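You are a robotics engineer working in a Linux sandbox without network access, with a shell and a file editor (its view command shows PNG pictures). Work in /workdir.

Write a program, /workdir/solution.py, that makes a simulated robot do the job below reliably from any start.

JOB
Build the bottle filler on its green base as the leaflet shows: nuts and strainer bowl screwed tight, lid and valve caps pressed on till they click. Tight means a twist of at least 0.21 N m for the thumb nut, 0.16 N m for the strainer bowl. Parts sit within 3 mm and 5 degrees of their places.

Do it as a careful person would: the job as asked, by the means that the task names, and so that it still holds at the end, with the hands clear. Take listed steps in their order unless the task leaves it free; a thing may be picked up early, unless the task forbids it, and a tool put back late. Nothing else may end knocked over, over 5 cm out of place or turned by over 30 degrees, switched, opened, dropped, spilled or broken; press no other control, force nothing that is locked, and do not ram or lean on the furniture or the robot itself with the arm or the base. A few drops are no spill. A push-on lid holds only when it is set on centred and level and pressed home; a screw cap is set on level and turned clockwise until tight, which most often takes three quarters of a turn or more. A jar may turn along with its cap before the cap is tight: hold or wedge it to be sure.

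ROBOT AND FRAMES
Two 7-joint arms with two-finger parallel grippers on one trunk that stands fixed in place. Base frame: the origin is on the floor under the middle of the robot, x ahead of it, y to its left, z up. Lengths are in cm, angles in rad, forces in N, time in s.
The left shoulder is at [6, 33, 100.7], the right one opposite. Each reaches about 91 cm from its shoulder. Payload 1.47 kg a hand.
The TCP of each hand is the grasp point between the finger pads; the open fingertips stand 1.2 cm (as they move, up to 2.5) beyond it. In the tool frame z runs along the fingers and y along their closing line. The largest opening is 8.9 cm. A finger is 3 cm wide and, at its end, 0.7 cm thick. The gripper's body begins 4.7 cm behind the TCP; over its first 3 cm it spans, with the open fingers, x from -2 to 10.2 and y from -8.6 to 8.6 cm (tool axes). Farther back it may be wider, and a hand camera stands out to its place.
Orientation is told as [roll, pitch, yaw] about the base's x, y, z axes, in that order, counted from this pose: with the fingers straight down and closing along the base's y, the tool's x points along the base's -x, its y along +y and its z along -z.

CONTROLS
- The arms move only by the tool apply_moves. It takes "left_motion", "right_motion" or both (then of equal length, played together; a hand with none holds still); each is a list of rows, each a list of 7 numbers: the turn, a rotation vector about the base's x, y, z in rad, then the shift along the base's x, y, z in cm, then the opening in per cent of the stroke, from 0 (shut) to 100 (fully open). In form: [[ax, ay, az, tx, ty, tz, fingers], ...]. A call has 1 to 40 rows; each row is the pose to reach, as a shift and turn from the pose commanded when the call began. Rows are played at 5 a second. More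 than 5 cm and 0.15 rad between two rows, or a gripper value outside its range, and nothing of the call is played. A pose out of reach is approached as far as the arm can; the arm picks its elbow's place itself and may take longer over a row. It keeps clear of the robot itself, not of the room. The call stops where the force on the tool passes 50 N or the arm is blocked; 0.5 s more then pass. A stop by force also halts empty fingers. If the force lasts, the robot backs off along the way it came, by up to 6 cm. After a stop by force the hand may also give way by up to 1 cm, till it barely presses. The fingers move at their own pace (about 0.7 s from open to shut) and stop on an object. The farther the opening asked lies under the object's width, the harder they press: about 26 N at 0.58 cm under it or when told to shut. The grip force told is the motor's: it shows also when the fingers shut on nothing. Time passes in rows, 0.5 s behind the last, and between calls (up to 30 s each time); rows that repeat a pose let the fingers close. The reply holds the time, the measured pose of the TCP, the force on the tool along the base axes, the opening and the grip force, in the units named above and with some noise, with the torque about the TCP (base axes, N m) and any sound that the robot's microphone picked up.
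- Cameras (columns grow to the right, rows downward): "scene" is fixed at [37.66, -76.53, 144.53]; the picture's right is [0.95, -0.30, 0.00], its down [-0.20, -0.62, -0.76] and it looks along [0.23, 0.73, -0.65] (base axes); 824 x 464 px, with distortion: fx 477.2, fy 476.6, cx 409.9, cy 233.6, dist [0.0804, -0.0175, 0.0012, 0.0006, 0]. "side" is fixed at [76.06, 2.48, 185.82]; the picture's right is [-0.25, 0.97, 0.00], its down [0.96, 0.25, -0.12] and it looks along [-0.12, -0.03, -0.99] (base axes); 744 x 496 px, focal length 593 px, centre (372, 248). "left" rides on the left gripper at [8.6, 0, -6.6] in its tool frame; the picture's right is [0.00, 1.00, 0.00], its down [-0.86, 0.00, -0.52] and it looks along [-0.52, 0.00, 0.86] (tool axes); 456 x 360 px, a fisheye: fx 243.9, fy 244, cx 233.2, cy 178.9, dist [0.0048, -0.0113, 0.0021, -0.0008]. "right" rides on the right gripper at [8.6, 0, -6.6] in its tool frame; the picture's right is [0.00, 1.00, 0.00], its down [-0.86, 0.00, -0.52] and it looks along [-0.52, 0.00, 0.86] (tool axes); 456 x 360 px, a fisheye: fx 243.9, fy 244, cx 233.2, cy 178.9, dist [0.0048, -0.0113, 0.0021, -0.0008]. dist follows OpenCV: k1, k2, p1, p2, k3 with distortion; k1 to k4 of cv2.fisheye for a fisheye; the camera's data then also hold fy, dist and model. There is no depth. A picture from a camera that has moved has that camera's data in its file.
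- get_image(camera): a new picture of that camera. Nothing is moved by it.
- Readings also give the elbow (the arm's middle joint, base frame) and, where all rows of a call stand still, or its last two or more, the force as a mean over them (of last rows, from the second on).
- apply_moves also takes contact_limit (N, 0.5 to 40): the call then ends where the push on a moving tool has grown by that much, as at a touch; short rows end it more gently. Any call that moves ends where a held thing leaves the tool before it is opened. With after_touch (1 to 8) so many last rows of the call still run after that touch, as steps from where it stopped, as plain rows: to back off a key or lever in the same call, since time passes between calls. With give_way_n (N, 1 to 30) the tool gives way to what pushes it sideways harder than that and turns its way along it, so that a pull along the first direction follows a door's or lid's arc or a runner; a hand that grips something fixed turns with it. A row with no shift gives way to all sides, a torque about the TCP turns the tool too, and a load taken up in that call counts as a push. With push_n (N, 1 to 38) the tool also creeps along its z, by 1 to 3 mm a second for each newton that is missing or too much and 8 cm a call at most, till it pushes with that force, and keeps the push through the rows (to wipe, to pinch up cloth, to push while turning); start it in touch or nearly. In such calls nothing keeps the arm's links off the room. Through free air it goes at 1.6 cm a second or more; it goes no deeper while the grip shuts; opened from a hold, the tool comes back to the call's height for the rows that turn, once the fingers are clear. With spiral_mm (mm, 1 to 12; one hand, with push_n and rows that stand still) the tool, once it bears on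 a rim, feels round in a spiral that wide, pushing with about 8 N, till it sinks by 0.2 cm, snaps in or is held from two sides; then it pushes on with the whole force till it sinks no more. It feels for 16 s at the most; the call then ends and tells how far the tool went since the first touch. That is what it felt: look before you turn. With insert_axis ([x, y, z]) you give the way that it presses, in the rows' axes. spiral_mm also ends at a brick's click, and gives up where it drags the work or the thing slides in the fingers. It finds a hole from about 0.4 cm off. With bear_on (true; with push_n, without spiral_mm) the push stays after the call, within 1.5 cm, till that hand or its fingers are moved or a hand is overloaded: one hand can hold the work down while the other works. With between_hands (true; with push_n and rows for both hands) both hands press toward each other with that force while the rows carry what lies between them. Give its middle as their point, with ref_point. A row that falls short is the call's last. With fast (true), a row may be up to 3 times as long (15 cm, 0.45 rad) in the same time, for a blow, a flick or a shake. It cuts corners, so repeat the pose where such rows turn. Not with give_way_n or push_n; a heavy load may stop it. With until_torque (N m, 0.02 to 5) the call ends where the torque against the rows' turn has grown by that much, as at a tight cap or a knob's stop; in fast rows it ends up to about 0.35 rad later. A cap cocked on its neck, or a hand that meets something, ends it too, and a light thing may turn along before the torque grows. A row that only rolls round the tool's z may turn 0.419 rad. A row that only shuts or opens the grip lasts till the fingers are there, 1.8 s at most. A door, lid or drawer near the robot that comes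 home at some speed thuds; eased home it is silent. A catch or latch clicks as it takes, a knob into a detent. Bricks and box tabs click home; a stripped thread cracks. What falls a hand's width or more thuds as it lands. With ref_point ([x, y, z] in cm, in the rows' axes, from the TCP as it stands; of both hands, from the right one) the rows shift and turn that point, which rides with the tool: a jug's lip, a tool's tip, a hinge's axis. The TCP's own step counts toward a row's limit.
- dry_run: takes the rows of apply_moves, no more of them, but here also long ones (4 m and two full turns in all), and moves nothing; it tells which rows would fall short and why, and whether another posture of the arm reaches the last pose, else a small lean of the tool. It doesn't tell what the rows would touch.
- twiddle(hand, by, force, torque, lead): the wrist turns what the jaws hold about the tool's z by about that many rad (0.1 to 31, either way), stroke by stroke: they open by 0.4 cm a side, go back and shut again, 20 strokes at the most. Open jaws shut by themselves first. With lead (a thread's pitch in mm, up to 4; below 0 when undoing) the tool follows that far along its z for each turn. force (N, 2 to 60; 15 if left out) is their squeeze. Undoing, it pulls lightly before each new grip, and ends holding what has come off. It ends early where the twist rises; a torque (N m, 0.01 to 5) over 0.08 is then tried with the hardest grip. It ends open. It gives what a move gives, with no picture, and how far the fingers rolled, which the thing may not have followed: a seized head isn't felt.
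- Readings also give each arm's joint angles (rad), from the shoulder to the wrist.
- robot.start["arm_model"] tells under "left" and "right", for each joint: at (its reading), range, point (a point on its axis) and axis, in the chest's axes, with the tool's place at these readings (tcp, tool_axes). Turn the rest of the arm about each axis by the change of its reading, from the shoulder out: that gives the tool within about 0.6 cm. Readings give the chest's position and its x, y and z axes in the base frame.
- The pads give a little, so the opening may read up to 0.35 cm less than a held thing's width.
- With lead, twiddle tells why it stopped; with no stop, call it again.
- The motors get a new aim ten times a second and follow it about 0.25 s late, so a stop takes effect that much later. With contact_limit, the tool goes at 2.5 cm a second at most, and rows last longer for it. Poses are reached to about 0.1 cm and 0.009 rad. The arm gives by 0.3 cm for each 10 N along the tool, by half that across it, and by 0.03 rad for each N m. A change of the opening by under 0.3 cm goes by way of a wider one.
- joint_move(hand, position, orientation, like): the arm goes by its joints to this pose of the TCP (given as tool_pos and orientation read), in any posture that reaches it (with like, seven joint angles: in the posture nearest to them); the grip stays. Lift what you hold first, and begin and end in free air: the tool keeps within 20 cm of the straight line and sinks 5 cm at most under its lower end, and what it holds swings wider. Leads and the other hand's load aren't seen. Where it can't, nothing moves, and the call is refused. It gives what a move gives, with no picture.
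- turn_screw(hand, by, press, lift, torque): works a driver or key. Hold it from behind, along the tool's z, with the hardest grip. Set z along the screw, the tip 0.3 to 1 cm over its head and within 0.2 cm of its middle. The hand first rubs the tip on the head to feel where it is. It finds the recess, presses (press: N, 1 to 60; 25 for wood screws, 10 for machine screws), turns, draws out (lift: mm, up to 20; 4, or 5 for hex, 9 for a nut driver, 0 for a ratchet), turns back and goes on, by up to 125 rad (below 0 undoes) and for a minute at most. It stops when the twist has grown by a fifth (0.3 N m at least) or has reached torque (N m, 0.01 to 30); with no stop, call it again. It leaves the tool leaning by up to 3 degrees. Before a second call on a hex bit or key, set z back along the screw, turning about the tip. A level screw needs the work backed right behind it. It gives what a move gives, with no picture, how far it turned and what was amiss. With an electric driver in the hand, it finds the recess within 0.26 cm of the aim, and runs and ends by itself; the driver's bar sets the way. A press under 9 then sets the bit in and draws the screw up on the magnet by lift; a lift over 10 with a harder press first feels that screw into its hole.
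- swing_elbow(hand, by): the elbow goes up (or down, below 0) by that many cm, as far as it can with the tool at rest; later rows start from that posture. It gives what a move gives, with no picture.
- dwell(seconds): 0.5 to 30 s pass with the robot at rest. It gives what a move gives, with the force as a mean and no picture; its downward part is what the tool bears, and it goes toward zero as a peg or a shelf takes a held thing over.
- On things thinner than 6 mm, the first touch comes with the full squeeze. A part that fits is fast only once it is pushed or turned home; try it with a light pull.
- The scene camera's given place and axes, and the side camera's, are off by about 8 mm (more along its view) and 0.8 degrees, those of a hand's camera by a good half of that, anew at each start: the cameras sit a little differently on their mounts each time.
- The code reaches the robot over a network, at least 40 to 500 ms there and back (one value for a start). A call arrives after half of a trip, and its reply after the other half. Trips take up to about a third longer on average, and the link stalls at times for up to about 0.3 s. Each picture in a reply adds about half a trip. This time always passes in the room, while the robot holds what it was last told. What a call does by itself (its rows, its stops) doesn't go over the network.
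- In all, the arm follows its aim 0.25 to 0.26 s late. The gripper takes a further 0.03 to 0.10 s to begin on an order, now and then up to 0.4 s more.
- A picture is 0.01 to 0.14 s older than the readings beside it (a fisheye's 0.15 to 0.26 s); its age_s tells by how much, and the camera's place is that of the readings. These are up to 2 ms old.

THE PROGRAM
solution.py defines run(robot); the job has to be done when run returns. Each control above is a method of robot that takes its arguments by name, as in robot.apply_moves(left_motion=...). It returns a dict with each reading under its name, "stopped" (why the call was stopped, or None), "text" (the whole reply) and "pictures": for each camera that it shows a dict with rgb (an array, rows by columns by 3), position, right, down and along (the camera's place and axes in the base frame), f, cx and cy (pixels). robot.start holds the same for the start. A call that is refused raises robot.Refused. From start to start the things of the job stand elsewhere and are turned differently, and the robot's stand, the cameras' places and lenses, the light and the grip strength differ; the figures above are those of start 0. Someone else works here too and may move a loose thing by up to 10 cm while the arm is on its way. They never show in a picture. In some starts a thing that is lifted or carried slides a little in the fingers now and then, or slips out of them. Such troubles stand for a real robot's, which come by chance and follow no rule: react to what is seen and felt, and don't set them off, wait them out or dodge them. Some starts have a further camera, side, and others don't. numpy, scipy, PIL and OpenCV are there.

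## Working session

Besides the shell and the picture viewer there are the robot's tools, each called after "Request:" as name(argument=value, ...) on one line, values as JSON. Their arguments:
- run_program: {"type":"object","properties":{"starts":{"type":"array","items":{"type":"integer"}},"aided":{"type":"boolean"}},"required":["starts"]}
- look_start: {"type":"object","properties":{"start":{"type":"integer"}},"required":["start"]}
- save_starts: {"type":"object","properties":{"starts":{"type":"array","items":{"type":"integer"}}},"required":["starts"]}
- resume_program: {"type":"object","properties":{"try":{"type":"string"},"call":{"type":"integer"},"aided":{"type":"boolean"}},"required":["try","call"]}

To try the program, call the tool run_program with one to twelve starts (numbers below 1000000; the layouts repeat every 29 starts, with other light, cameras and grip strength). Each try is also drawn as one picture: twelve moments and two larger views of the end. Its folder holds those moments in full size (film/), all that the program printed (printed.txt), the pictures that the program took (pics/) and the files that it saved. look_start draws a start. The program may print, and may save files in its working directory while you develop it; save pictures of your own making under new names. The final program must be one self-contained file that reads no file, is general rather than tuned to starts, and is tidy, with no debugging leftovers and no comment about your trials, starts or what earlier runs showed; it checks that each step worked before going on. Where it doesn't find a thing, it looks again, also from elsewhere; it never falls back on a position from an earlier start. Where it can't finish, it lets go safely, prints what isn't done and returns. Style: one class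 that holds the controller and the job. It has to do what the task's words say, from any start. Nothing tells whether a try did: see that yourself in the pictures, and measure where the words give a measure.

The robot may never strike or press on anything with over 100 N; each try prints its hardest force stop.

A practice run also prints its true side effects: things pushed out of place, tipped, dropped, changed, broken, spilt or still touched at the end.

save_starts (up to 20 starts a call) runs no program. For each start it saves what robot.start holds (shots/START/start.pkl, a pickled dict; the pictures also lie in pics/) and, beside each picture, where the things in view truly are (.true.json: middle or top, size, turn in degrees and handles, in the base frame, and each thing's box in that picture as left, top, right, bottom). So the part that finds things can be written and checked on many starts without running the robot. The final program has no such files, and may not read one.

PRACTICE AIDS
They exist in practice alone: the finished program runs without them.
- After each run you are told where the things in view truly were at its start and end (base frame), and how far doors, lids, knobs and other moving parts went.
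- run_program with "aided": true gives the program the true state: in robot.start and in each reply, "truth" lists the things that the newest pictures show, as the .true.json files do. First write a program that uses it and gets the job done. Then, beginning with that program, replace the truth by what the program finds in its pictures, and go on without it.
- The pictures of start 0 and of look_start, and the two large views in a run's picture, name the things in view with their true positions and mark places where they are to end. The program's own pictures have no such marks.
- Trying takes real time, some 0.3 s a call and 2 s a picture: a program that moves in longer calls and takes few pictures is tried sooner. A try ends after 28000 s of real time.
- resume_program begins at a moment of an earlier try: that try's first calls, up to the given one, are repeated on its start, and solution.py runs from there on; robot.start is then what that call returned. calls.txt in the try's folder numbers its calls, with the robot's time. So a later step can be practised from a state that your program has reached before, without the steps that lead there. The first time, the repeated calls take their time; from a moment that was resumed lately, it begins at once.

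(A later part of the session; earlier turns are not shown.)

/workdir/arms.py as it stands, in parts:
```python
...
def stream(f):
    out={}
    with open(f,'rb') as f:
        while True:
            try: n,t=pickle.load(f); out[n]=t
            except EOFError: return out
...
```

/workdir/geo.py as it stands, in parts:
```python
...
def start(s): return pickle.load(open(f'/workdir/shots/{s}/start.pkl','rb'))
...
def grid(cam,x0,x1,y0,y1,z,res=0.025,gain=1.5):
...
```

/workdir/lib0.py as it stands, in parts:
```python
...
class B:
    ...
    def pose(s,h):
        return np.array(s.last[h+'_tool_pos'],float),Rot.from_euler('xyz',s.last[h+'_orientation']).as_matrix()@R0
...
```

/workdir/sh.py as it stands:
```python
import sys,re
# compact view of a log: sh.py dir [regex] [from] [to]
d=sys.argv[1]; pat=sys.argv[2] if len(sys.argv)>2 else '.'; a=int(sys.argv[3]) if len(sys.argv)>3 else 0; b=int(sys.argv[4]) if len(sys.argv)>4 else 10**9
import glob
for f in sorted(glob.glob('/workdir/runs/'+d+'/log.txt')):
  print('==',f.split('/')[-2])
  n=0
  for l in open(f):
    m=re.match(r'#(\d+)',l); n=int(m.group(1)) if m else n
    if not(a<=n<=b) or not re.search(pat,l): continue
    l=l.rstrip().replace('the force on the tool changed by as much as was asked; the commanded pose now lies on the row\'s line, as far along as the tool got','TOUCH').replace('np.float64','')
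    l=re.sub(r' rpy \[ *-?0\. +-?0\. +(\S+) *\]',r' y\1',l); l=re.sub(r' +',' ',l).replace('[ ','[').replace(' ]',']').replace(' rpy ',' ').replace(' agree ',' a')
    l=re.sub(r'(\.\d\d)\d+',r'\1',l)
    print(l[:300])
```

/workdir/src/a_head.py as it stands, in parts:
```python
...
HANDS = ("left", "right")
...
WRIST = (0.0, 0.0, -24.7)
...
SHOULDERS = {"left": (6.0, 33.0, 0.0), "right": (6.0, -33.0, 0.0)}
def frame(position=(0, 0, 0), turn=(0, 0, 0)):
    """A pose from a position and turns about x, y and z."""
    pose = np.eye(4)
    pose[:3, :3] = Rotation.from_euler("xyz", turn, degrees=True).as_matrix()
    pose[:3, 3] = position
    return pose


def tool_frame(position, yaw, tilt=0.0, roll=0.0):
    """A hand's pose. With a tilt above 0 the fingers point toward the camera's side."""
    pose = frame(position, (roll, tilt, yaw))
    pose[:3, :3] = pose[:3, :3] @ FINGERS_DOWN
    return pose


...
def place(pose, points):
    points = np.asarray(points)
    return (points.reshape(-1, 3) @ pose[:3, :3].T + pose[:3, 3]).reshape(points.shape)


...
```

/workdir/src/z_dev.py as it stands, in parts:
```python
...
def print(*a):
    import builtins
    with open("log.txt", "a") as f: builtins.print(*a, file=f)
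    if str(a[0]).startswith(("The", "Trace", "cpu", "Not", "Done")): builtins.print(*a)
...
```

```bash
cd /workdir; python3 sh.py '027_start45' . 345 480 | cut -c1-230
```

```text
== 027_start45
#345 708s held manifold [56.6 3.63 75.4] [0. -0.2 -7.7] {T[0.01 0.07 -0.] y-8 t0} 3.62 [-0. -0. -0. 0. 0. 0.] 0.98
#348 714s held manifold [62.46 3.76 93.32] [-0.1 -0.1 -7.7] {T[0.04 0.03 -0.02] y-8 t0} 3.62 [-0. 0.01 0. -0. 0. 0.] 0.92
#351 720s held manifold [69.58 1.06 92.63] [0. -0.1 -0.2] {T[0.02 0.04 0.07] y0 t0} 3.62 [0. 0.01 -0. -0. 0.01 0.01] 0.92
#354 > stopped in row 4 (left hand): TOUCH
#354 729s down manifold [69.5 0.95 88.] [0. -0.1 -0.2] {T[0.1 0.15 4.7] y0 t0} [-0. -0.05 -0.14 0.02 -0.07 0.02] [0.0, 0.6, -1.8]
#355 729s held manifold [69.5 0.95 88.] [0. -0.1 -0.2] {T[0. 0.05 -0.] y0 t0} 3.62 [-0. -0.04 -0. 0. 0.01 0.01] 0.93
#359 734s placed manifold [69.49 0.98 87.98] y-0.1 {T[0.01 0.02 0.02] y0 t0} [[69.46 0.94 87.98] y-0.2 a0.81 n 219] [[69.47 0.9 88.03] [0.5 -0.2 -0.2] a0.84 n 219] [69.48 1.02 87.98] y-0.1
#359 734s plan left thumb nut [65.6 24.96 73.98] y0. {T[0. 0.04 -0.03] y30 t0} [65.6 24.96 76.75] ytr [180. 0. 0.] [69.49 14.54 93.3] ytr [180.3 0. 0.] 10.61
#364 745s confirm thumb nut [65.6 24.96 73.98] y0. {T[0. 0.04 -0.03] y30 t0} [[65.62 24.98 73.98] y0. a0.82 n 88] 1.00
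#364 745s pick left thumb nut [65.62 24.98 73.98] y0. {T[-0.02 0.02 -0.03] y30 t0}
#369 752s gripped 3.08 16.10 thumb nut [65.62 24.98 73.98] y0. {T[-0.02 0.02 0.07] y30 t0} [[65.65 24.99 74.01] [0.3 1.1 0.1] a0.76 n 70]
#371 754s held thumb nut [65.51 25.03 75.52] [0.3 -0. 0.1] {T[-0.01 -0.03 0.03] y30 t0} 3.08 [-0. 0.26 -0. 0. -0. 0.] 0.94
#374 760s held thumb nut [65.46 18.92 93.58] [-0. -0.1 0.2] {T[-0.06 -0.12 -0.03] y30 t1} 3.08 [-0. 0.44 -0. 0.01 -0. -0.] 0.85
#377 766s held thumb nut [69.39 14.63 92.83] [-0. -0.1 0.2] {T[0.01 -0.03 0.02] y30 t1} 3.08 [-0. 0.17 -0. -0.02 -0. 0.01] 0.90
#379 > stopped in row 10 (left hand): TOUCH
#379 771s down thumb nut [69.56 14.55 91.29] [-0. -0.1 0.1] {T[-0.16 0.05 1.56] y30 t1} [0. -0.11 -0.16 0.08 0.01 0.76] [0.4, 0.4, 0.6]
#380 771s held thumb nut [69.56 14.55 91.29] [-0. -0.1 0.1] {T[-0.06 -0.05 0.06] y30 t0} 3.08 [-0. -0.06 -0. -0.01 -0. -0.02] 0.82
#383 > fingers rolled: 13.99 | strokes: 6
#383 826s twiddle [69.46 14.48 93.76] ytr [98.3 -0.3 0.] 4.56
#385 > fingers rolled: 13.99 | strokes: 6
#385 879s twiddle [69.48 14.52 93.61] ytr [16.3 -0.3 -0.3] 4.59
#387 > fingers rolled: 10.28 | strokes: 6 | stopped: the twist at the wrist rose to the torque asked for
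#387 936s twiddle [69.58 14.54 93.32] ytr [195. -0.2 -0.1] 4.58
#389 > fingers rolled: 0.03 | strokes: 2 | stopped: the twist at the wrist rose to the torque asked for
#389 950s twiddle [69.61 14.55 93.32] ytr [190.9 -0.2 0.] 4.54
#394 955s placed thumb nut [69.53 14.55 90.53] y0.3 {T[-0.03 -0.05 0.02] y0 t0} [[69.49 14.48 90.53] y0.3 a0.75 n 88] [[69.48 14.48 90.52] [0.3 -2. 0.2] a0.73 n 88] [69.49 14.54 90.53] y0.3
#394 955s plan right thumb nut [65.52 -37.55 73.98] y0. {T[-0.02 0.05 -0.03] y40 t0} [65.27 -37.55 77.05] ytr [180. 15. 0.] [65.25 -37.5 77.05] ytr [180. 15. 0.] 11.22
#399 975s confirm thumb nut [65.52 -37.55 73.98] y0. {T[-0.02 0.05 -0.03] y40 t0} [[65.51 -37.57 73.98] y0. a0.74 n 84] 0.86
#399 975s pick right thumb nut [65.51 -37.57 73.98] y0. {T[-0.01 0.07 -0.03] y40 t0}
#404 982s gripped 3.05 16.20 thumb nut [65.51 -37.57 73.98] y0. {T[-0.01 -0.13 0.07] y41 t0} [[65.56 -37.73 73.98] [-0. -3.6 0.1] a0.84 n 61]
#406 984s held thumb nut [65.56 -37.8 75.45] [-0.1 -0. 0.1] {T[0.04 -0.01 -0.] y41 t0} 3.05 [-0. 0.34 -0. 0.02 -0. -0.01] 0.95
#409 987s held thumb nut [65.54 -37.64 74.73] y0.1 {T[0.06 0.04 0.02] y41 t0} 3.05 [-0. 0.23 -0. 0.01 -0. -0.] 0.91
#411 > stopped in row 5 (right hand): TOUCH
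#411 991s down thumb nut [65.54 -37.54 73.96] y0.1 {T[0.06 -0.06 0.79] y41 t0} [0. -0. 0.09 0.04 -0.04 -0.02] [-0.1, 0.2, 0.9]
#412 991s held thumb nut [65.54 -37.54 73.96] y0.1 {T[0.06 0.04 0.09] y41 t0} 3.05 [-0. -0.04 -0. -0. -0. 0.] 0.98
#416 996s placed thumb nut [65.52 -37.52 73.98] y0. {T[0.08 0.02 -0.03] y41 t0} [[65.57 -37.55 73.98] y0. a0.74 n 84] [[65.62 -37.55 74.04] [0. -1.1 -0.] a0.74 n 84] [65.5 -37.5 73.98] y0.
#416 996s plan right thumb nut [65.57 -37.55 73.98] y0. {T[0.03 0.05 -0.03] y41 t0} [65.32 -37.55 77.05] ytr [180. 15. 0.] [65.25 -37.5 77.05] ytr [180. 15. 0.] 11.22
#419 1008s confirm thumb nut [65.57 -37.55 73.98] y0. {T[0.03 0.05 -0.03] y41 t0} [[65.58 -37.56 73.98] y0. a0.77 n 84] 0.86
#419 1008s pick right thumb nut [65.58 -37.56 73.98] y0. {T[0.02 0.06 -0.03] y41 t0}
#424 1015s gripped 3.01 15.50 thumb nut [65.58 -37.56 73.98] y0. {T[0.02 0.06 0.07] y42 t1} [[65.6 -37.49 73.97] [-0. -3.2 0.1] a0.81 n 59]
#426 1017s held thumb nut [65.57 -37.48 75.45] [-0.1 0.1 0.1] {T[0.03 0.07 -0.] y42 t1} 3.01 [-0. 0.39 -0. 0.03 0. -0.01] 0.98
#429 1020s held thumb nut [65.48 -37.41 74.76] y0.1 {T[0.02 0.01 -0.01] y42 t1} 3.01 [-0. 0.41 -0. 0.03 0. -0.01] 0.96
#431 > stopped in row 6 (right hand): TOUCH
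#431 1024s down thumb nut [65.48 -37.52 73.95] [-0.1 -0. 0.1] {T[0.02 0.11 0.8] y42 t1} [-0.11 -0. 0.06 -0.02 -0.02 -0.03] [0.3, -0.4, -0.5]
#432 1024s held thumb nut [65.48 -37.52 73.95] [-0.1 -0. 0.1] {T[0.02 0.01 0.1] y42 t1} 3.01 [-0. -0.11 -0. 0.03 -0. -0.03] 1.00
#436 1029s placed thumb nut [65.49 -37.51 73.98] y0. {T[0.01 0.01 -0.03] y42 t0} [[65.49 -37.5 73.98] y0. a0.72 n 83] [[65.53 -37.5 74.02] [-0. -1.5 0.] a0.77 n 83] [65.5 -37.5 73.98] y0.
#436 1029s plan right thumb nut [65.49 -37.5 73.98] y0. {T[0.01 0. -0.03] y42 t0} [65.24 -37.5 77.05] ytr [180. 15. 0.] [65.25 -37.5 77.05] ytr [180. 15. 0.] 11.22
#439 1041s confirm thumb nut [65.49 -37.5 73.98] y0. {T[0.01 0. -0.03] y42 t0} [[65.51 -37.51 73.98] y0. a0.76 n 83] 0.91
#439 1041s pick right thumb nut [65.51 -37.51 73.98] y0. {T[-0.01 0.01 -0.03] y42 t0}
#444 1048s gripped 3.02 16.20 thumb nut [65.51 -37.51 73.98] y0. {T[-0.01 0.01 0.07] y42 t0} [[65.5 -37.49 73.99] [0.4 0.9 0.] a0.87 n 61]
#446 1050s held thumb nut [65.55 -37.48 75.42] [0.4 -0. 0.] {T[-0.05 -0.02 0.03] y42 t0} 3.02 [0. 0.16 0. 0. 0. 0.01] 0.93
#449 1054s held thumb nut [65.42 -37.5 74.88] [0.4 -0. 0.] {T[-0.02 0. -0.03] y42 t0} 3.02 [0. -0.07 0. -0. 0. 0.] 0.89
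#451 > stopped in row 6 (right hand): TOUCH
#451 1057s down thumb nut [65.49 -37.44 73.97] [0.4 -0. 0.] {T[-0.09 -0.06 0.88] y42 t0} [0.39 0. 0.01 -0.01 0.06 -0.01] [-0.4, -0.5, 0.1]
#452 1057s held thumb nut [65.49 -37.44 73.97] [0.4 -0. 0.] {T[-0.09 -0.06 0.08] y43 t0} 3.02 [0. -0.16 0. 0.01 0. -0.01] 0.96
#456 1062s placed thumb nut [65.5 -37.47 73.98] y0. {T[-0.1 -0.03 -0.03] y43 t0} [[65.45 -37.48 73.98] y0. a0.75 n 84] [[65.49 -37.48 74.03] [-0.1 -1.2 0.] a0.75 n 83] [65.5 -37.5 73.98] y0.
#456 1062s plan right thumb nut [65.45 -37.48 73.98] y0. {T[-0.05 -0.02 -0.03] y43 t0} [65.2 -37.48 77.05] ytr [180. 15. 0.] [65.25 -37.5 77.05] ytr [180. 15. 0.] 11.22
#459 1075s confirm thumb nut [65.45 -37.48 73.98] y0. {T[-0.05 -0.02 -0.03] y43 t0} [[65.45 -37.48 73.98] y0. a0.72 n 83] 0.86
#459 1075s pick right thumb nut [65.45 -37.48 73.98] y0. {T[-0.05 -0.02 -0.03] y43 t0}
#464 1082s gripped 3.04 19.70 thumb nut [65.45 -37.48 73.98] y0. {T[-0.05 -0.02 0.07] y43 t1} [[65.51 -37.52 73.95] [-0.1 -3.8 -0.4] a0.89 n 61]
#466 1084s held thumb nut [65.42 -37.4 75.46] [-0.1 -0. -0.4] {T[0.08 -0. -0.01] y43 t1} 3.04 [-0. 0.54 -0. 0.04 0. -0.02] 0.95
#469 1087s held thumb nut [65.56 -37.5 74.76] [-0.1 -0. -0.4] {T[0.04 -0. -0.01] y43 t1} 3.04 [0. 0.25 -0. 0.02 -0. -0.01] 0.95
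#471 > stopped in row 6 (right hand): TOUCH
#471 1091s down thumb nut [65.54 -37.54 73.99] [-0.1 0.1 0.1] {T[0.06 0.03 0.76] y43 t1} [-0.11 0.11 0.06 0.04 -0.04 0.01] [-0.3, -0.4, 0.5]
#472 1091s held thumb nut [65.54 -37.54 73.99] [-0.1 0.1 0.1] {T[0.06 0.03 0.06] y43 t1} 3.04 [0. -0.08 0. -0.01 0. 0.01] 1.00
#476 1096s placed thumb nut [65.52 -37.52 73.98] y0. {T[0.08 0.02 -0.03] y43 t0} [[65.55 -37.48 73.98] y0. a0.73 n 83] [[65.6 -37.48 74.03] [0. -1.2 -0.] a0.78 n 83] [65.5 -37.5 73.98] y0.
#476 1096s plan right thumb nut [65.55 -37.48 73.98] y0. {T[0.05 -0.02 -0.03] y43 t0} [65.3 -37.48 77.05] ytr [180. 15. 0.] [65.25 -37.5 77.05] ytr [180. 15. 0.] 11.22
#479 1109s confirm thumb nut [65.55 -37.48 73.98] y0. {T[0.05 -0.02 -0.03] y43 t0} [[65.55 -37.49 73.98] y0. a0.73 n 83] 0.91
#479 1109s pick right thumb nut [65.55 -37.49 73.98] y0. {T[0.05 -0.01 -0.03] y43 t0}
```

```bash
cd /workdir; cat arms.py; sed -n 100,140p runs/027_start43/calls.txt | cut -c1-120; python3 - <<'E'
from dev import *
A=stream('/workdir/runs/027_start43/arms.pkl')
for n in sorted(A):
    if n>=100:
        a=A[n]; print(n,a['time_s'],np.array(a['left_tool_pos']),np.degrees(a['left_orientation']).round(0),np.array(a['left_joint angles']),np.array(a['left_elbow']).round(0),a['stopped'])
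E
```

```text
"""arms.py RUNGLOB [every]: joint angles along a run"""
import sys,glob,pickle,numpy as np
np.set_printoptions(suppress=True,precision=2,linewidth=200)
def stream(f):
    out={}
    with open(f,'rb') as f:
        while True:
            try: n,t=pickle.load(f); out[n]=t
            except EOFError: return out
if __name__=='__main__':
  for d in sorted(glob.glob('/workdir/runs/'+sys.argv[1])):
    A=stream(d+'/arms.pkl'); print(d); last={}
    for n,r in A.items():
        for h in('left','right'):
            p=np.array(r[h+'_tool_pos'])
            if h not in last or np.linalg.norm(p-last[h])>float(sys.argv[2]):
                last[h]=p; print(n,h[0],p.round(0),np.degrees(r[h+'_orientation']).round(0),np.array(r[h+'_joint angles']),np.array(r[h+'_elbow']).round(0))
100 191.2 s apply_moves
101 192.5 s apply_moves
102 194.1 s apply_moves
103 195.3 s joint_move
104 198.2 s apply_moves
105 199.8 s apply_moves
106 200.9 s apply_moves
107 201.0 s get_image
108 202.4 s joint_move
109 204.1 s apply_moves
110 205.1 s apply_moves
111 207.1 s joint_move
112 209.4 s apply_moves
113 211.8 s apply_moves
114 212.9 s apply_moves
115 213.0 s get_image
116 214.4 s joint_move
117 216.9 s apply_moves
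118 219.3 s apply_moves
119 220.2 s apply_moves
120 221.2 s apply_moves
121 221.4 s get_image
122 222.7 s joint_move
123 227.6 s apply_moves
124 228.5 s apply_moves
125 230.0 s apply_moves
126 231.1 s apply_moves
127 231.2 s get_image
128 250.5 s joint_move
129 253.6 s apply_moves
130 255.1 s apply_moves
131 256.0 s apply_moves
132 256.9 s apply_moves
133 258.3 s apply_moves
134 259.2 s apply_moves
135 264.3 s joint_move
136 265.5 s joint_move
100 191.2 [66.02 38.22 91.85] [ 0. 15. 91.] [ 0.24  0.59 -0.57  1.46  0.59  1.29 -2.02] [ 26.  31. 122.] stopped in row 8 (left hand): the held thing left the tool; the commanded pose is now the measured one
101 192.5 [66.03 38.42 91.81] [ 0. 15. 91.] [ 0.24  0.59 -0.57  1.46  0.58  1.29 -2.02] [ 26.  31. 123.] None
102 194.1 [66.   38.42 95.74] [ 0. 15. 91.] [ 0.23  0.56 -0.57  1.38  0.56  1.38 -1.98] [ 25.  31. 123.] None
103 195.3 [66.   38.42 95.75] [ 0. 15. 91.] [ 0.23  0.56 -0.58  1.38  0.56  1.38 -1.98] [ 25.  31. 123.] None
104 198.2 [62.63 37.95 94.07] [  0.  22. 155.] [ 0.56  0.21 -0.73  2.03  0.56  0.7  -0.98] [ 16.  31. 129.] None
105 199.8 [61.28 37.86 93.45] [  0.  25. 180.] [ 0.8   0.12 -0.9   2.21  0.33  0.43 -0.35] [ 14.  31. 129.] None
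106 200.9 [61.3  37.86 93.46] [  0.  25. 180.] [ 0.8   0.12 -0.9   2.21  0.33  0.43 -0.35] [ 14.  31. 130.] None
108 202.4 [61.3  37.86 93.46] [  0.  25. 180.] [ 0.8   0.12 -0.9   2.21  0.33  0.43 -0.35] [ 14.  31. 129.] None
109 204.1 [ 52.95  41.17 104.99] [ -0.   0. 180.] [ 0.81 -0.03 -0.97  1.82 -0.03  1.33 -0.15] [ 11.  34. 130.] None
110 205.1 [ 52.97  41.14 104.99] [ -0.   0. 180.] [ 0.81 -0.03 -0.97  1.82 -0.03  1.33 -0.15] [ 11.  34. 130.] None
111 207.1 [ 52.97  41.21 105.01] [  0.   0. 180.] [ 0.81 -0.02 -0.97  1.81 -0.01  1.34 -0.16] [ 11.  34. 130.] None
112 209.4 [59.87 42.76 99.78] [ -0.   8. 132.] [ 0.54  0.28 -0.87  1.73  0.36  1.19 -1.27] [ 17.  31. 128.] None
113 211.8 [65.88 44.05 95.16] [-0. 15. 90.] [ 0.15  0.64 -0.64  1.31  0.61  1.44 -2.1 ] [ 27.  33. 122.] None
114 212.9 [65.88 44.05 95.18] [-0. 15. 90.] [ 0.15  0.64 -0.64  1.31  0.61  1.44 -2.1 ] [ 27.  33. 122.] None
116 214.4 [65.88 44.05 95.17] [-0. 15. 90.] [ 0.15  0.64 -0.64  1.31  0.61  1.44 -2.1 ] [ 27.  33. 122.] None
117 216.9 [57.44 40.94 91.11] [  0.  35. 135.] [ 0.34  0.13 -0.68  2.2   0.96  0.79 -1.78] [ 15.  34. 129.] None
118 219.3 [49.1  37.84 86.81] [ -0.  55. 180.] [ 0.29 -0.15 -0.43  2.65  2.91  0.33 -3.06] [  7.  35. 130.] None
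119 220.2 [49.11 37.82 86.82] [ -0.  55. 180.] [ 0.29 -0.15 -0.43  2.65  2.9   0.33 -3.05] [  7.  35. 130.] None
120 221.2 [49.1  37.82 86.81] [ -0.  55. 180.] [ 0.29 -0.15 -0.43  2.65  2.9   0.33 -3.05] [  7.  35. 130.] None
122 222.7 [49.1  37.82 86.81] [ -0.  55. 180.] [ 0.29 -0.15 -0.43  2.65  2.9   0.33 -3.05] [  7.  35. 130.] None
123 227.6 [62.5  24.69 86.75] [   0.   55. -109.] [-2.47 -1.34  2.52  0.64  2.79 -1.38 -1.35] [ 31.  17. 103.] None
124 228.5 [62.61 24.51 86.87] [   0.   55. -108.] [-2.54 -1.42  2.54  0.43  2.8  -1.48 -1.38] [ 32.  18. 101.] None
125 230.0 [57.65 23.23 86.88] [  -0.   55. -120.] [-2.12 -0.99  2.49  1.41  2.63 -1.   -1.19] [ 23.  12. 113.] None
126 231.1 [57.68 23.24 86.89] [  -0.   55. -120.] [-2.13 -0.99  2.49  1.41  2.64 -1.   -1.19] [ 23.  12. 113.] None
128 250.5 [57.68 23.24 86.89] [  -0.   55. -120.] [-2.13 -0.99  2.49  1.41  2.64 -1.   -1.19] [ 23.  12. 113.] None
129 253.6 [54.31 35.72 99.46] [  -1.   17. -162.] [-3.02 -0.3   2.99  1.55  3.08 -1.01 -2.81] [ 20.  32. 127.] None
130 255.1 [ 54.32  35.63 102.48] [  -1.   17. -162.] [-3.02 -0.3   2.99  1.46  3.08 -1.1  -2.81] [ 20.  32. 127.] None
131 256.0 [ 54.33  35.49 102.47] [  -1.   17. -163.] [-3.03 -0.32  3.    1.45  3.08 -1.11 -2.83] [ 20.  32. 127.] None
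132 256.9 [ 54.28  35.63 102.59] [  -2.   16. -163.] [-3.03 -0.32  3.    1.44  3.07 -1.12 -2.84] [ 20.  32. 127.] None
133 258.3 [ 54.23  35.51 105.58] [  -2.   16. -163.] [-3.02 -0.33  2.99  1.34  3.08 -1.21 -2.85] [ 21.  32. 127.] None
134 259.2 [ 54.23  35.52 105.61] [  -2.   16. -164.] [-3.03 -0.34  3.    1.33  3.08 -1.22 -2.86] [ 20.  32. 127.] None
135 264.3 [ 52.92  41.27 104.95] [  0.   0. 180.] [-0.74 -0.01  0.56  1.81  0.01  1.34 -0.18] [ 11.  33. 130.] None
136 265.5 [ 52.94  41.24 104.97] [  0.   0. 180.] [-0.74 -0.01  0.56  1.81  0.01  1.34 -0.18] [ 11.  34. 130.] None
```

```bash
cd /workdir; python3 - <<'E'
from dev import *
import collections
st=geo.start(0)
for h in ('left',):
    m=st['arm_model'][h]
    print(m.keys() if isinstance(m,dict) else type(m))
    print(json.dumps(m)[:1500])
rows=[]
for d in sorted(glob.glob('runs/02[47]_*')):
    A=stream(d+'/arms.pkl'); bad=[]
    for n,a in A.items():
        for h in HANDS:
            q=np.array(a[h+'_joint angles'])
            if abs(q[4])>1.6 or q[5]<0.2 or abs(q[6])>2.9 or abs(q[2])>1.5: bad.append((n,h[0],np.array(a[h+'_tool_pos']).round(0),np.degrees(a[h+'_orientation']).round(0),q))
    print(d[5:],np.array(a['chest position']),len(bad),[b[0] for b in bad][::6][:12], 'short',[n for n,a in A.items() if 'out of reach' in a['text']][:8])
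    for b in bad[3:40:16]: print('    ',*b)
E
```

```text
dict_keys(['at', 'range', 'point', 'axis', 'slides', 'tcp', 'tool_axes'])
{"at": [0.70441, -0.19967, -0.22777, 2.02493, -0.04625, 1.31144, -2.64836], "range": [[-3.05433, 3.05433], [-2.02458, 2.05949], [-3.05433, 3.05433], [-0.05236, 3.15905], [-3.05433, 3.05433], [-1.65806, 3.10669], [-3.05433, 3.05433]], "point": [[6.0, 33.0, 0.0], [6.0, 33.0, 0.0], [1.57, 36.76, 28.72], [6.16, 34.42, 29.73], [37.24, 18.13, 28.43], [37.24, 18.13, 28.43], [43.94, 14.53, 18.73]], "axis": [[0.0, 0.0, -1.0], [0.6476, 0.762, 0.0], [0.1511, -0.1284, -0.9801], [0.4623, 0.8856, -0.0448], [-0.8515, 0.4574, 0.2564], [0.4732, 0.8809, 0.0], [0.0, 0.0, 1.0]], "slides": [false, false, false, false, false, false, false], "tcp": [43.94, 14.53, 3.75], "tool_axes": [[-1.0, -0.0003, 0.0], [-0.0003, 1.0, 0.0], [0.0, 0.0, -1.0]]}
024_start29 [ -0.    -0.   100.71] 17 [257, 623, 851] short []
     566 l [ 53.  41. 105.] [  -0.    0. -180.] [ 1.26  0.48 -1.72  1.78  0.48  1.45 -0.54]
024_start30 [ -0.01  -0.   100.71] 20 [223, 488, 509, 683] short []
     484 r [ 57. -30.  82.] [   0.   25. -180.] [ 0.18  0.2  -0.13  2.46 -0.07  0.04  0.13]
     684 r [ 56.  -5. 101.] [ -1.  55. 179.] [-1.   -0.52  1.46  2.33 -0.5   0.04  1.17]
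024_start31 [ -0.   -0.  100.7] 18 [438, 446, 466] short []
     442 r [ 59. -31.  80.] [   0.   25. -180.] [ 0.12  0.33 -0.08  2.4   0.04 -0.02  0.01]
024_start32 [ -0.    -0.01 100.71] 0 [] short []
024_start33 [ -0.     0.02 100.7 ] 16 [434, 442, 463] short []
     438 r [ 55. -33.  80.] [ -0.  25. 180.] [ 0.05  0.25 -0.02  2.51  0.16 -0.06 -0.13]
024_start34 [ -0.     0.01 100.7 ] 29 [198, 207, 449, 470, 569] short []
     203 l [65. 25. 78.] [  -0.   40. -170.] [ 0.61  0.63 -0.33  2.22  0.56 -0.33 -0.01]
     471 r [ 56. -44.  77.] [  -0.   25. -170.] [-0.49  0.39  0.35  2.35  0.92  0.04 -1.28]
024_start35 [ -0.01  -0.02 100.7 ] 2 [328] short []
024_start36 [  0.01   0.01 100.7 ] 20 [221, 230, 441, 544] short []
     226 r [ 62. -47.  78.] [   0.   35. -170.] [-0.34  0.5   0.14  2.07  1.56  0.17 -1.93]
     545 r [ 65. -28.  77.] [   0.   20. -170.] [ 0.    0.54  0.08  2.06 -0.03  0.2  -0.08]
024_start37 [ -0.     0.01 100.7 ] 21 [461, 469, 490, 589] short []
     465 r [ 57. -33.  79.] [  0.  25. 180.] [ 0.06  0.29 -0.04  2.46  0.12 -0.05 -0.09]
     659 r [57. -5. 99.] [ -0.  55. 180.] [-1.1  -0.48  1.54  2.28 -0.82  0.05  1.46]
024_start38 [  0.01   0.02 100.7 ] 25 [216, 225, 441, 461, 470] short []
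     221 r [ 64. -42.  77.] [   0.   40. -160.] [-1.    0.77  0.87  2.18  0.54 -0.17 -1.35]
     463 r [ 56. -42.  81.] [   0.   25. -170.] [-0.56  0.27  0.41  2.41  0.55  0.09 -0.91]
027_start39 [  0.02  -0.01 100.72] 35 [205, 214, 238, 312, 474, 483] short []
     210 l [64. 25. 78.] [   0.   30. -160.] [ 0.97  0.72 -0.71  2.11  0.74  0.09  0.11]
     314 r [ 59. -19.  88.] [  0.  55. -90.] [-0.49  1.14  0.73  1.12 -2.81 -1.15  1.32]
027_start40 [ -0.    -0.01 100.68] 53 [90, 188, 196, 208, 259, 267, 576, 585, 604] short [137, 191, 192, 196, 252, 269]
     102 l [50. 29. 87.] [  0.  55. 180.] [-1.16 -0.89  1.54  2.71  2.58  0.51 -1.73]
     209 l [62.  9. 87.] [ -0.  55. 180.] [ 1.7   1.08 -1.19  2.02  2.12  0.14 -0.95]
     575 r [ 58. -31.  83.] [ -0.  25. 180.] [ 0.16  0.21 -0.12  2.43  0.02  0.07  0.04]
027_start41 [ -0.     0.01 100.69] 27 [90, 98, 235, 322, 563] short []
     94 r [ 61. -16.  88.] [   0.   55. -120.] [-0.69  0.83  0.79  1.74 -2.38 -0.5   1.26]
     557 r [ 57. -37.  81.] [   0.   25. -170.] [-0.07  0.26  0.06  2.38  0.76  0.1  -0.94]
027_start42 [  0.     0.   100.71] 25 [225, 234, 448, 469, 478] short []
     230 r [ 65. -48.  78.] [   0.   35. -170.] [-0.62  0.6   0.46  2.03  1.12  0.01 -1.59]
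     471 r [ 56. -44.  81.] [  -0.   25. -170.] [-0.36  0.26  0.18  2.37  0.73  0.16 -1.07]
027_start43 [ -0.01  -0.01 100.71] 15 [118, 125, 132] short [123, 124, 129, 131, 132, 134]
     122 l [49. 38. 87.] [ -0.  55. 180.] [ 0.29 -0.15 -0.43  2.65  2.9   0.33 -3.05]
027_start44 [ -0.     0.01 100.69] 18 [452, 460, 481] short []
     456 r [ 56. -32.  79.] [  -0.   25. -180.] [ 0.04  0.28  0.    2.48  0.17 -0.05 -0.14]
027_start45 [  0.     0.01 100.69] 24 [196, 205, 231, 248] short []
     201 l [65. 25. 78.] [ -0.  35. 170.] [ 0.52  0.6  -0.27  1.97  1.85  0.06 -1.67]
     249 r [ 63. -17.  87.] [  -0.   55. -150.] [-0.76  0.62  1.    2.01 -3.05  0.1   2.42]
027_start46 [ -0.     0.   100.71] 21 [212, 459, 466, 500] short [459, 460, 464, 466]
     448 r [ 54. -32.  82.] [ -0.  25. 180.] [ 0.14  0.13 -0.11  2.57  0.03  0.01  0.01]
     502 r [ 57. -42.  78.] [  -0.   25. -170.] [-0.21  0.35  0.1   2.31  1.    0.11 -1.28]
```

```bash
cd /workdir; cat > k1.py <<'E'
from dev import *
def wrist(hand,pose):
    z=pose[:3,2]; P=place(pose,WRIST)-(np.array(SHOULDERS[hand])+(0,0,100.7))
    out=P*(1,1,0); out-=(out@z)*z; out/=np.linalg.norm(out)
    W=P-7.6*out; d=np.linalg.norm(W)
    pitch=np.arcsin(W[2]/d)-np.arccos(min(1,(d*d+347)/(70.2*d)))-0.2225
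    fore=frame(turn=(0,-np.degrees(pitch),np.degrees(np.arctan2(W[1],W[0]))))[:3,:3]
    along,side,up=z@fore
    x,y,_=fore[:,0]@pose[:3,:3]
    return -up,side,np.arctan2(y,x)
R=[]
for d in sorted(glob.glob('runs/02[467]_*')):
    A=stream(d+'/arms.pkl')
    for n,a in A.items():
        for h in HANDS:
            q=np.array(a[h+'_joint angles']); p=tool_frame(a[h+'_tool_pos'],*np.degrees(a[h+'_orientation'])[::-1])
            R.append([*wrist(h,p),np.sin(q[5])*np.cos(q[4]),np.sin(q[5])*np.sin(q[4]),q[6],q[5],'out of reach' in a['text'],q[4]])
R=np.array(R)
import matplotlib; matplotlib.use('Agg'); import matplotlib.pyplot as plt
f,ax=plt.subplots(2,2,figsize=(11,8))
c=np.where(R[:,6]<0,'r','b')
ax[0,0].scatter(R[:,0],R[:,3],2,c); ax[0,0].set_title('below'); ax[0,1].scatter(R[:,1],R[:,4],2,c); ax[1,0].scatter(R[:,2],R[:,5],2,c)
s=ax[1,1].scatter(R[:,1],R[:,0],4,R[:,6],cmap='jet',vmin=-.3,vmax=.8); plt.colorbar(s)
for a in ax.flat: a.grid()
plt.tight_layout(); plt.savefig('v/a.png',dpi=85)
E
python3 k1.py
```

```text
Traceback (most recent call last):
  File "/workdir/k1.py", line 19, in <module>
    import matplotlib; matplotlib.use('Agg'); import matplotlib.pyplot as plt
    ^^^^^^^^^^^^^^^^^
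ModuleNotFoundError: No module named 'matplotlib'
```

```bash
cd /workdir; python3 - <<'E'
s=open('k1.py').read(); s=s[:s.index('import matplotlib')]
s+='''
np.save('/tmp/k1.npy',R)
for lo,hi in zip([-1,-.3,-.15,0,.1,.2,.3,.4,.6],[-.3,-.15,0,.1,.2,.3,.4,.6,1.1]):
  for a,b in ((0,.2),(.2,.45),(.45,1)):
    m=(R[:,0]>=lo)&(R[:,0]<hi)&(abs(R[:,1])>=a)&(abs(R[:,1])<b)
    if m.any(): print('below %.2f..%.2f side %.2f'%(lo,hi,a),m.sum(),'j6',np.percentile(R[m,6],[0,5,50,100]),'|j5|',np.percentile(abs(R[m,8]),[50,95,100]),'err',np.percentile(R[m,3]-R[m,0],[5,50,95]))
m=(R[:,6]>.3); print('j7',np.percentile(R[m,5]+R[m,2],[1,5,50,95,99]),np.percentile(R[m,5]-R[m,2],[1,5,50,95,99]))
m&=abs(R[:,5])>2.3; print(R[m][::max(1,m.sum()//12)][:,[0,1,2,5,6]])
'''
open('k1.py','w').write(s)
E
python3 k1.py
```

```text
below -1.00..-0.30 side 0.00 41 j6 [-0.84 -0.84  0.27  0.52] |j5| [2.62 3.06 3.06] err [0.   0.36 0.47]
below -1.00..-0.30 side 0.20 27 j6 [-0.55 -0.55  0.14  0.87] |j5| [2.12 3.05 3.05] err [0.04 0.25 0.44]
below -1.00..-0.30 side 0.45 12 j6 [-0.21 -0.21  0.76  1.24] |j5| [2.03 2.14 2.15] err [-0.03  0.09  0.24]
below -0.30..-0.15 side 0.00 8 j6 [0.03 0.03 0.05 0.06] |j5| [1.83 1.89 1.89] err [0.19 0.23 0.24]
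below -0.30..-0.15 side 0.20 18 j6 [-0.27 -0.27 -0.11  0.17] |j5| [0.58 1.68 2.03] err [0.05 0.08 0.21]
below -0.30..-0.15 side 0.45 22 j6 [-1.12 -1.12  0.53  1.16] |j5| [1.65 1.86 1.86] err [-0.02  0.13  0.26]
below -0.15..0.00 side 0.00 86 j6 [-0.54 -0.06 -0.01  0.14] |j5| [0.83 1.24 1.96] err [-0.    0.06  0.11]
below -0.15..0.00 side 0.20 16 j6 [-0.   -0.    0.07  0.18] |j5| [1.12 1.46 1.46] err [0.06 0.13 0.15]
below -0.15..0.00 side 0.45 57 j6 [-0.5  -0.1   0.41  0.76] |j5| [1.47 1.78 2.38] err [0.08 0.12 0.21]
below 0.00..0.10 side 0.00 106 j6 [-0.6   0.01  0.09  0.27] |j5| [0.55 1.15 2.08] err [-0.    0.03  0.06]
below 0.00..0.10 side 0.20 10 j6 [0.09 0.09 0.15 0.16] |j5| [0.74 0.74 0.74] err [0.04 0.05 0.06]
below 0.00..0.10 side 0.45 16 j6 [-0.68 -0.68  0.41  0.65] |j5| [1.33 3.08 3.08] err [0.09 0.16 0.43]
below 0.10..0.20 side 0.00 36 j6 [0.1  0.12 0.2  0.39] |j5| [0.29 1.04 1.04] err [-0.    0.01  0.03]
below 0.10..0.20 side 0.20 29 j6 [0.2  0.21 0.25 0.4 ] |j5| [0.73 1.08 1.09] err [0.02 0.04 0.05]
below 0.10..0.20 side 0.45 28 j6 [0.33 0.33 0.4  0.65] |j5| [0.87 1.27 1.28] err [0.04 0.09 0.13]
below 0.20..0.30 side 0.00 97 j6 [0.21 0.21 0.28 0.43] |j5| [0.15 0.83 0.96] err [-0.    0.    0.02]
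below 0.20..0.30 side 0.20 8 j6 [0.26 0.26 0.41 0.45] |j5| [0.67 0.95 0.95] err [0.02 0.02 0.04]
below 0.20..0.30 side 0.45 23 j6 [-1.48 -1.42  0.77  1.05] |j5| [1.19 2.41 2.5 ] err [-0.26  0.04  0.32]
below 0.30..0.40 side 0.00 276 j6 [0.31 0.34 0.38 0.52] |j5| [0.21 0.69 0.88] err [-0.01 -0.    0.01]
below 0.30..0.40 side 0.20 45 j6 [-1.22 -0.84  0.52  0.62] |j5| [0.67 1.68 1.93] err [-0.03  0.02  0.04]
below 0.30..0.40 side 0.45 33 j6 [-1.32 -1.13  0.77  1.36] |j5| [1.   2.64 2.64] err [-0.15  0.08  0.42]
below 0.40..0.60 side 0.00 666 j6 [-1.33  0.45  0.55  0.84] |j5| [0.18 0.84 2.68] err [-0.08 -0.    0.01]
below 0.40..0.60 side 0.20 327 j6 [0.46 0.53 0.71 0.94] |j5| [0.65 0.92 0.97] err [-0.11  0.    0.07]
below 0.40..0.60 side 0.45 73 j6 [-1.58 -1.49  0.94  1.47] |j5| [0.78 2.74 2.81] err [-0.18  0.04  0.39]
below 0.60..1.10 side 0.00 13217 j6 [-1.66  0.85  1.33  1.57] |j5| [0.01 0.56 3.08] err [-0.09 -0.    0.  ]
below 0.60..1.10 side 0.20 1624 j6 [0.68 0.74 1.09 1.79] |j5| [0.46 0.78 0.99] err [-0.14 -0.    0.07]
below 0.60..1.10 side 0.45 319 j6 [-1.66  0.97  1.25  1.84] |j5| [0.41 0.77 3.08] err [-0.03  0.09  0.21]
j7 [-4.1  -2.66 -0.01  0.55  3.66] [-3.61 -1.96 -0.12  0.69  3.4 ]
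[[ 0.96 -0.   -2.35  2.31  1.3 ]
 [-0.5   0.66  3.05  2.54  1.08]
 [ 0.96  0.   -2.38  2.34  1.3 ]
 [ 0.6   0.21 -2.27  2.34  0.68]
 [ 0.99 -0.   -2.82 -2.67  1.5 ]
 [ 0.99 -0.   -2.4   2.37  1.46]
 [-0.56 -0.39 -2.97  2.48  0.47]
 [-0.42 -0.47 -2.82  2.41  0.47]
 [ 0.96 -0.   -2.59 -2.44  1.33]
 [-0.82 -0.04 -3.14  2.62  0.52]
 [ 0.98 -0.   -2.47  2.37  1.36]
 [ 0.96  0.01 -2.59 -2.44  1.33]
 [ 0.98  0.    2.79 -2.42  1.45]]
```

```bash
cd /workdir; python3 sh.py '02[2347]_*' ' slipped .*\[| found ' | grep -v '^==' | cut -c1-150 | sed 's/{T.*y\(-*[0-9]*\) t/ t/' | head -70; python3 sh.py '027_start4[016]' 'reach|elbow' | cut -c1-220
```

```text
#78 174s found drip pan [57.69 33.25 73.95] y15.4  t0}
#567 1565s slipped spout [73.01 -42.43 82.52] [-0.1 -0. -0.3]  t0}
#578 1584s found spout [73.17 -42.29 74.95] y0.  t0}
#144 292s slipped bottle [69.76 3.19 81.34] y-0.
#158 315s found bottle [77.54 15.91 75.47] [65.1 90. 0.]  t90}
#169 341s slipped bottle [69.45 2.95 81.38] [-0.1 -0.1 -0.]
#180 356s found bottle [69.33 3. 75.77] y-0.1  t0}
#192 380s found bottle [69.33 3. 75.77] y-0.1  t0}
#204 404s found bottle [69.32 3.01 75.77] y-0.1  t0}
#216 427s found bottle [69.3 2.96 75.77] y-0.1  t0}
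#228 450s found bottle [69.29 2.99 75.77] y-0.1  t0}
#240 471s found bottle [69.28 3.06 75.77] y-0.1  t0}
#252 492s found bottle [49.94 7.99 75.47] [162.8 90. 0.]
#271 528s found bottle [75.12 9.68 73.97] y0.  t0}
#284 562s slipped column [64.15 -7.09 102.86] [-0.1 0.3 -39.9]
#148 268s slipped bottle [70.56 0.05 81.5] [0.3 -0.2 -43.3]  t0}
#165 293s found bottle [69.58 -2.24 75.82] y0.2  t0}
#183 326s found bottle [69.49 -2.41 75.82] y0.2  t0}
#199 355s found bottle [69.49 -2.43 75.82] y0.2  t0}
#215 385s found bottle [69.49 -2.51 75.82] y0.2  t0}
#231 416s found bottle [69.48 -2.5 75.82] y0.2  t0}
#247 445s found bottle [69.49 -2.44 75.82] y0.2  t0}
#263 473s found bottle [69.48 -2.42 75.82] y0.2  t0}
#279 501s found bottle [69.46 -2.44 75.82] y0.2  t0}
#294 530s slipped bottle [70.55 10.76 81.56] [0. -0.2 -24.5]
#308 548s found bottle [72.38 20.31 74.02] y0.  t0}
#322 573s found bottle [69.47 -2.46 75.82] y0.2  t0}
#385 674s slipped thumb nut [59. -43.58 89.74] [0.2 -0.2 -7.9]
#402 699s found thumb nut [65.31 -28.3 75.54] [-93.1 90. 0.]  t136}
#414 726s slipped column [64.94 -2.45 84.93] [-0.1 -0.1 -53.2]
#428 748s found column [74.3 -27.34 74.62] y1.7  t0}
#445 778s found column [73.74 -28.05 74.62] y-0.1  t0}
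#571 986s found bottle [69.79 -2.42 75.82] y0.2  t0}
#587 1011s found bottle [69.78 -2.56 75.82] y0.2  t0}
#603 1036s found bottle [69.77 -2.55 75.82] y0.2  t0}
#619 1061s found bottle [69.74 -2.55 75.82] y0.2  t0}
#635 1086s found bottle [69.72 -2.61 75.82] y0.2  t0}
#197 349s slipped thumb nut [67.69 25.5 77.01] [-0.1 -0.2 0.1]
#214 376s found thumb nut [68.49 25.13 74.01] y0.  t180}
#295 516s slipped column [72.98 -22.38 79.37] [0.1 -0.1 1.1]  t0}
#306 533s found column [72.93 -22.55 74.61] y-0.1  t0}
#471 1091s found thumb nut [48.13 11.62 75.53] [-1.7 90. 0.]
#545 1203s found thumb nut [49.78 2.29 75.53] [-178.7 90. 0.]
#619 1316s found thumb nut [49.66 2.31 75.53] [-179.6 90. 0.]
#693 1435s found thumb nut [49.92 2.05 75.53] [-163.3 90. 0.]
#770 1564s found thumb nut [49.72 2.34 75.53] [179.6 90. 0.]
#847 1685s found thumb nut [49.93 2.39 75.53] [168.8 90. 0.]
#920 1801s found thumb nut [48.5 -0.21 75.53] [-177. 90. 0.]
#207 364s found thumb nut [47.76 16.14 75.54] [83.2 90. 0.]
#225 399s found thumb nut [77.02 4.14 74.02] y0.  t0}
#120 249s slipped bottle [68.28 3.65 81.41] [-0. 0.2 -14.2]
#134 275s found bottle [60.51 16.9 75.52] [-174.9 90. 0.]  t90}
#598 1446s slipped valve cap [66.54 -24.45 96.39] [0.2 0.1 -9.3]
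#613 1469s found valve cap [64.5 -34.43 75.44] [31.6 90. 0.]  t90}
#600 1508s slipped valve cap [64.81 -19.28 96.47] [0.1 0.2 0.6]
#611 1526s found valve cap [66.43 -21.05 75.48] [-54.2 90. 0.]  t90}
#316 531s found manifold [55.62 2.08 73.98] y12.8  t0}
#111 206s found bottle nest [57.54 28.15 73.93] y164.1  t0}
#177 331s slipped bottle [70.24 0.26 81.17] [0.1 0.1 0.2]  t0}
#217 414s found bottle [74.3 8.76 75.72] [106.7 82.8 106.7]  t90}
#76 171s slipped drip pan [69.58 -0.65 81.39] [1.4 0.1 0.3]  t2}
#96 207s found drip pan [69.72 -1.26 74.98] y-1.6  t2}
#307 613s slipped column [72.96 -22.5 79.23] [0.1 -0.1 0.9]  t0}
#328 651s found column [73.04 -22.46 74.58] y-0.6  t0}
#100 191s slipped bottle nest [66.01 37.98 87.55] [-0.2 0. 0.6]
#127 231s found bottle nest [64.07 40.22 73.99] y16.8  t0}
#251 497s found thumb nut [77.13 -8.57 73.98] y0.  t0}
#463 1182s found strainer [57.46 -25.54 74.] y0.  t0}
== 027_start40
#136 265s elbow [15.44, 44.35, 126.28] [57.09 29.5 98.62] ytr [155.8 3.9 0.]
#137 266s elbow [14.27, 37.47, 128.84] [57.15 29.49 98.68] ytr [155.8 3.9 0.] [-1.05, 0.20, 1.19, 1.89, -0.19, 1.11, -0.21]
#183 341s elbow [27.66, 48.24, 113.68] [68.96 12.13 89.34] ytr [116.4 46.3 -0.3]
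#184 343s elbow [25.32, 35.18, 123.49] [69.02 12.17 89.36] ytr [116.1 46.2 -0.5] [-0.25, 0.55, 0.54, 1.80, 0.84, 0.48, -1.66]
#251 489s elbow [27.75, 42.87, 118.46] [65.48 26.71 80.2] ytr [269.6 -32.1 -0.1]
#252 490s elbow [28.12, 37.94, 119.94] [65.52 26.65 80.23] ytr [269.5 -31.9 0.] [-0.28, 0.69, 0.26, 1.64, 0.48, 0.93, 1.17]
#268 510s elbow [20.73, 42.8, 124.55] [63.73 25.2 85.65] ytr [170. 58.1 0.]
#269 515s elbow [20.5, 38.01, 126.41] [63.73 25.19 85.65] ytr [170. 58.1 0.] [-0.55, 0.39, 0.66, 2.16, -3.01, 0.34, 2.77]
== 027_start41
== 027_start46
```

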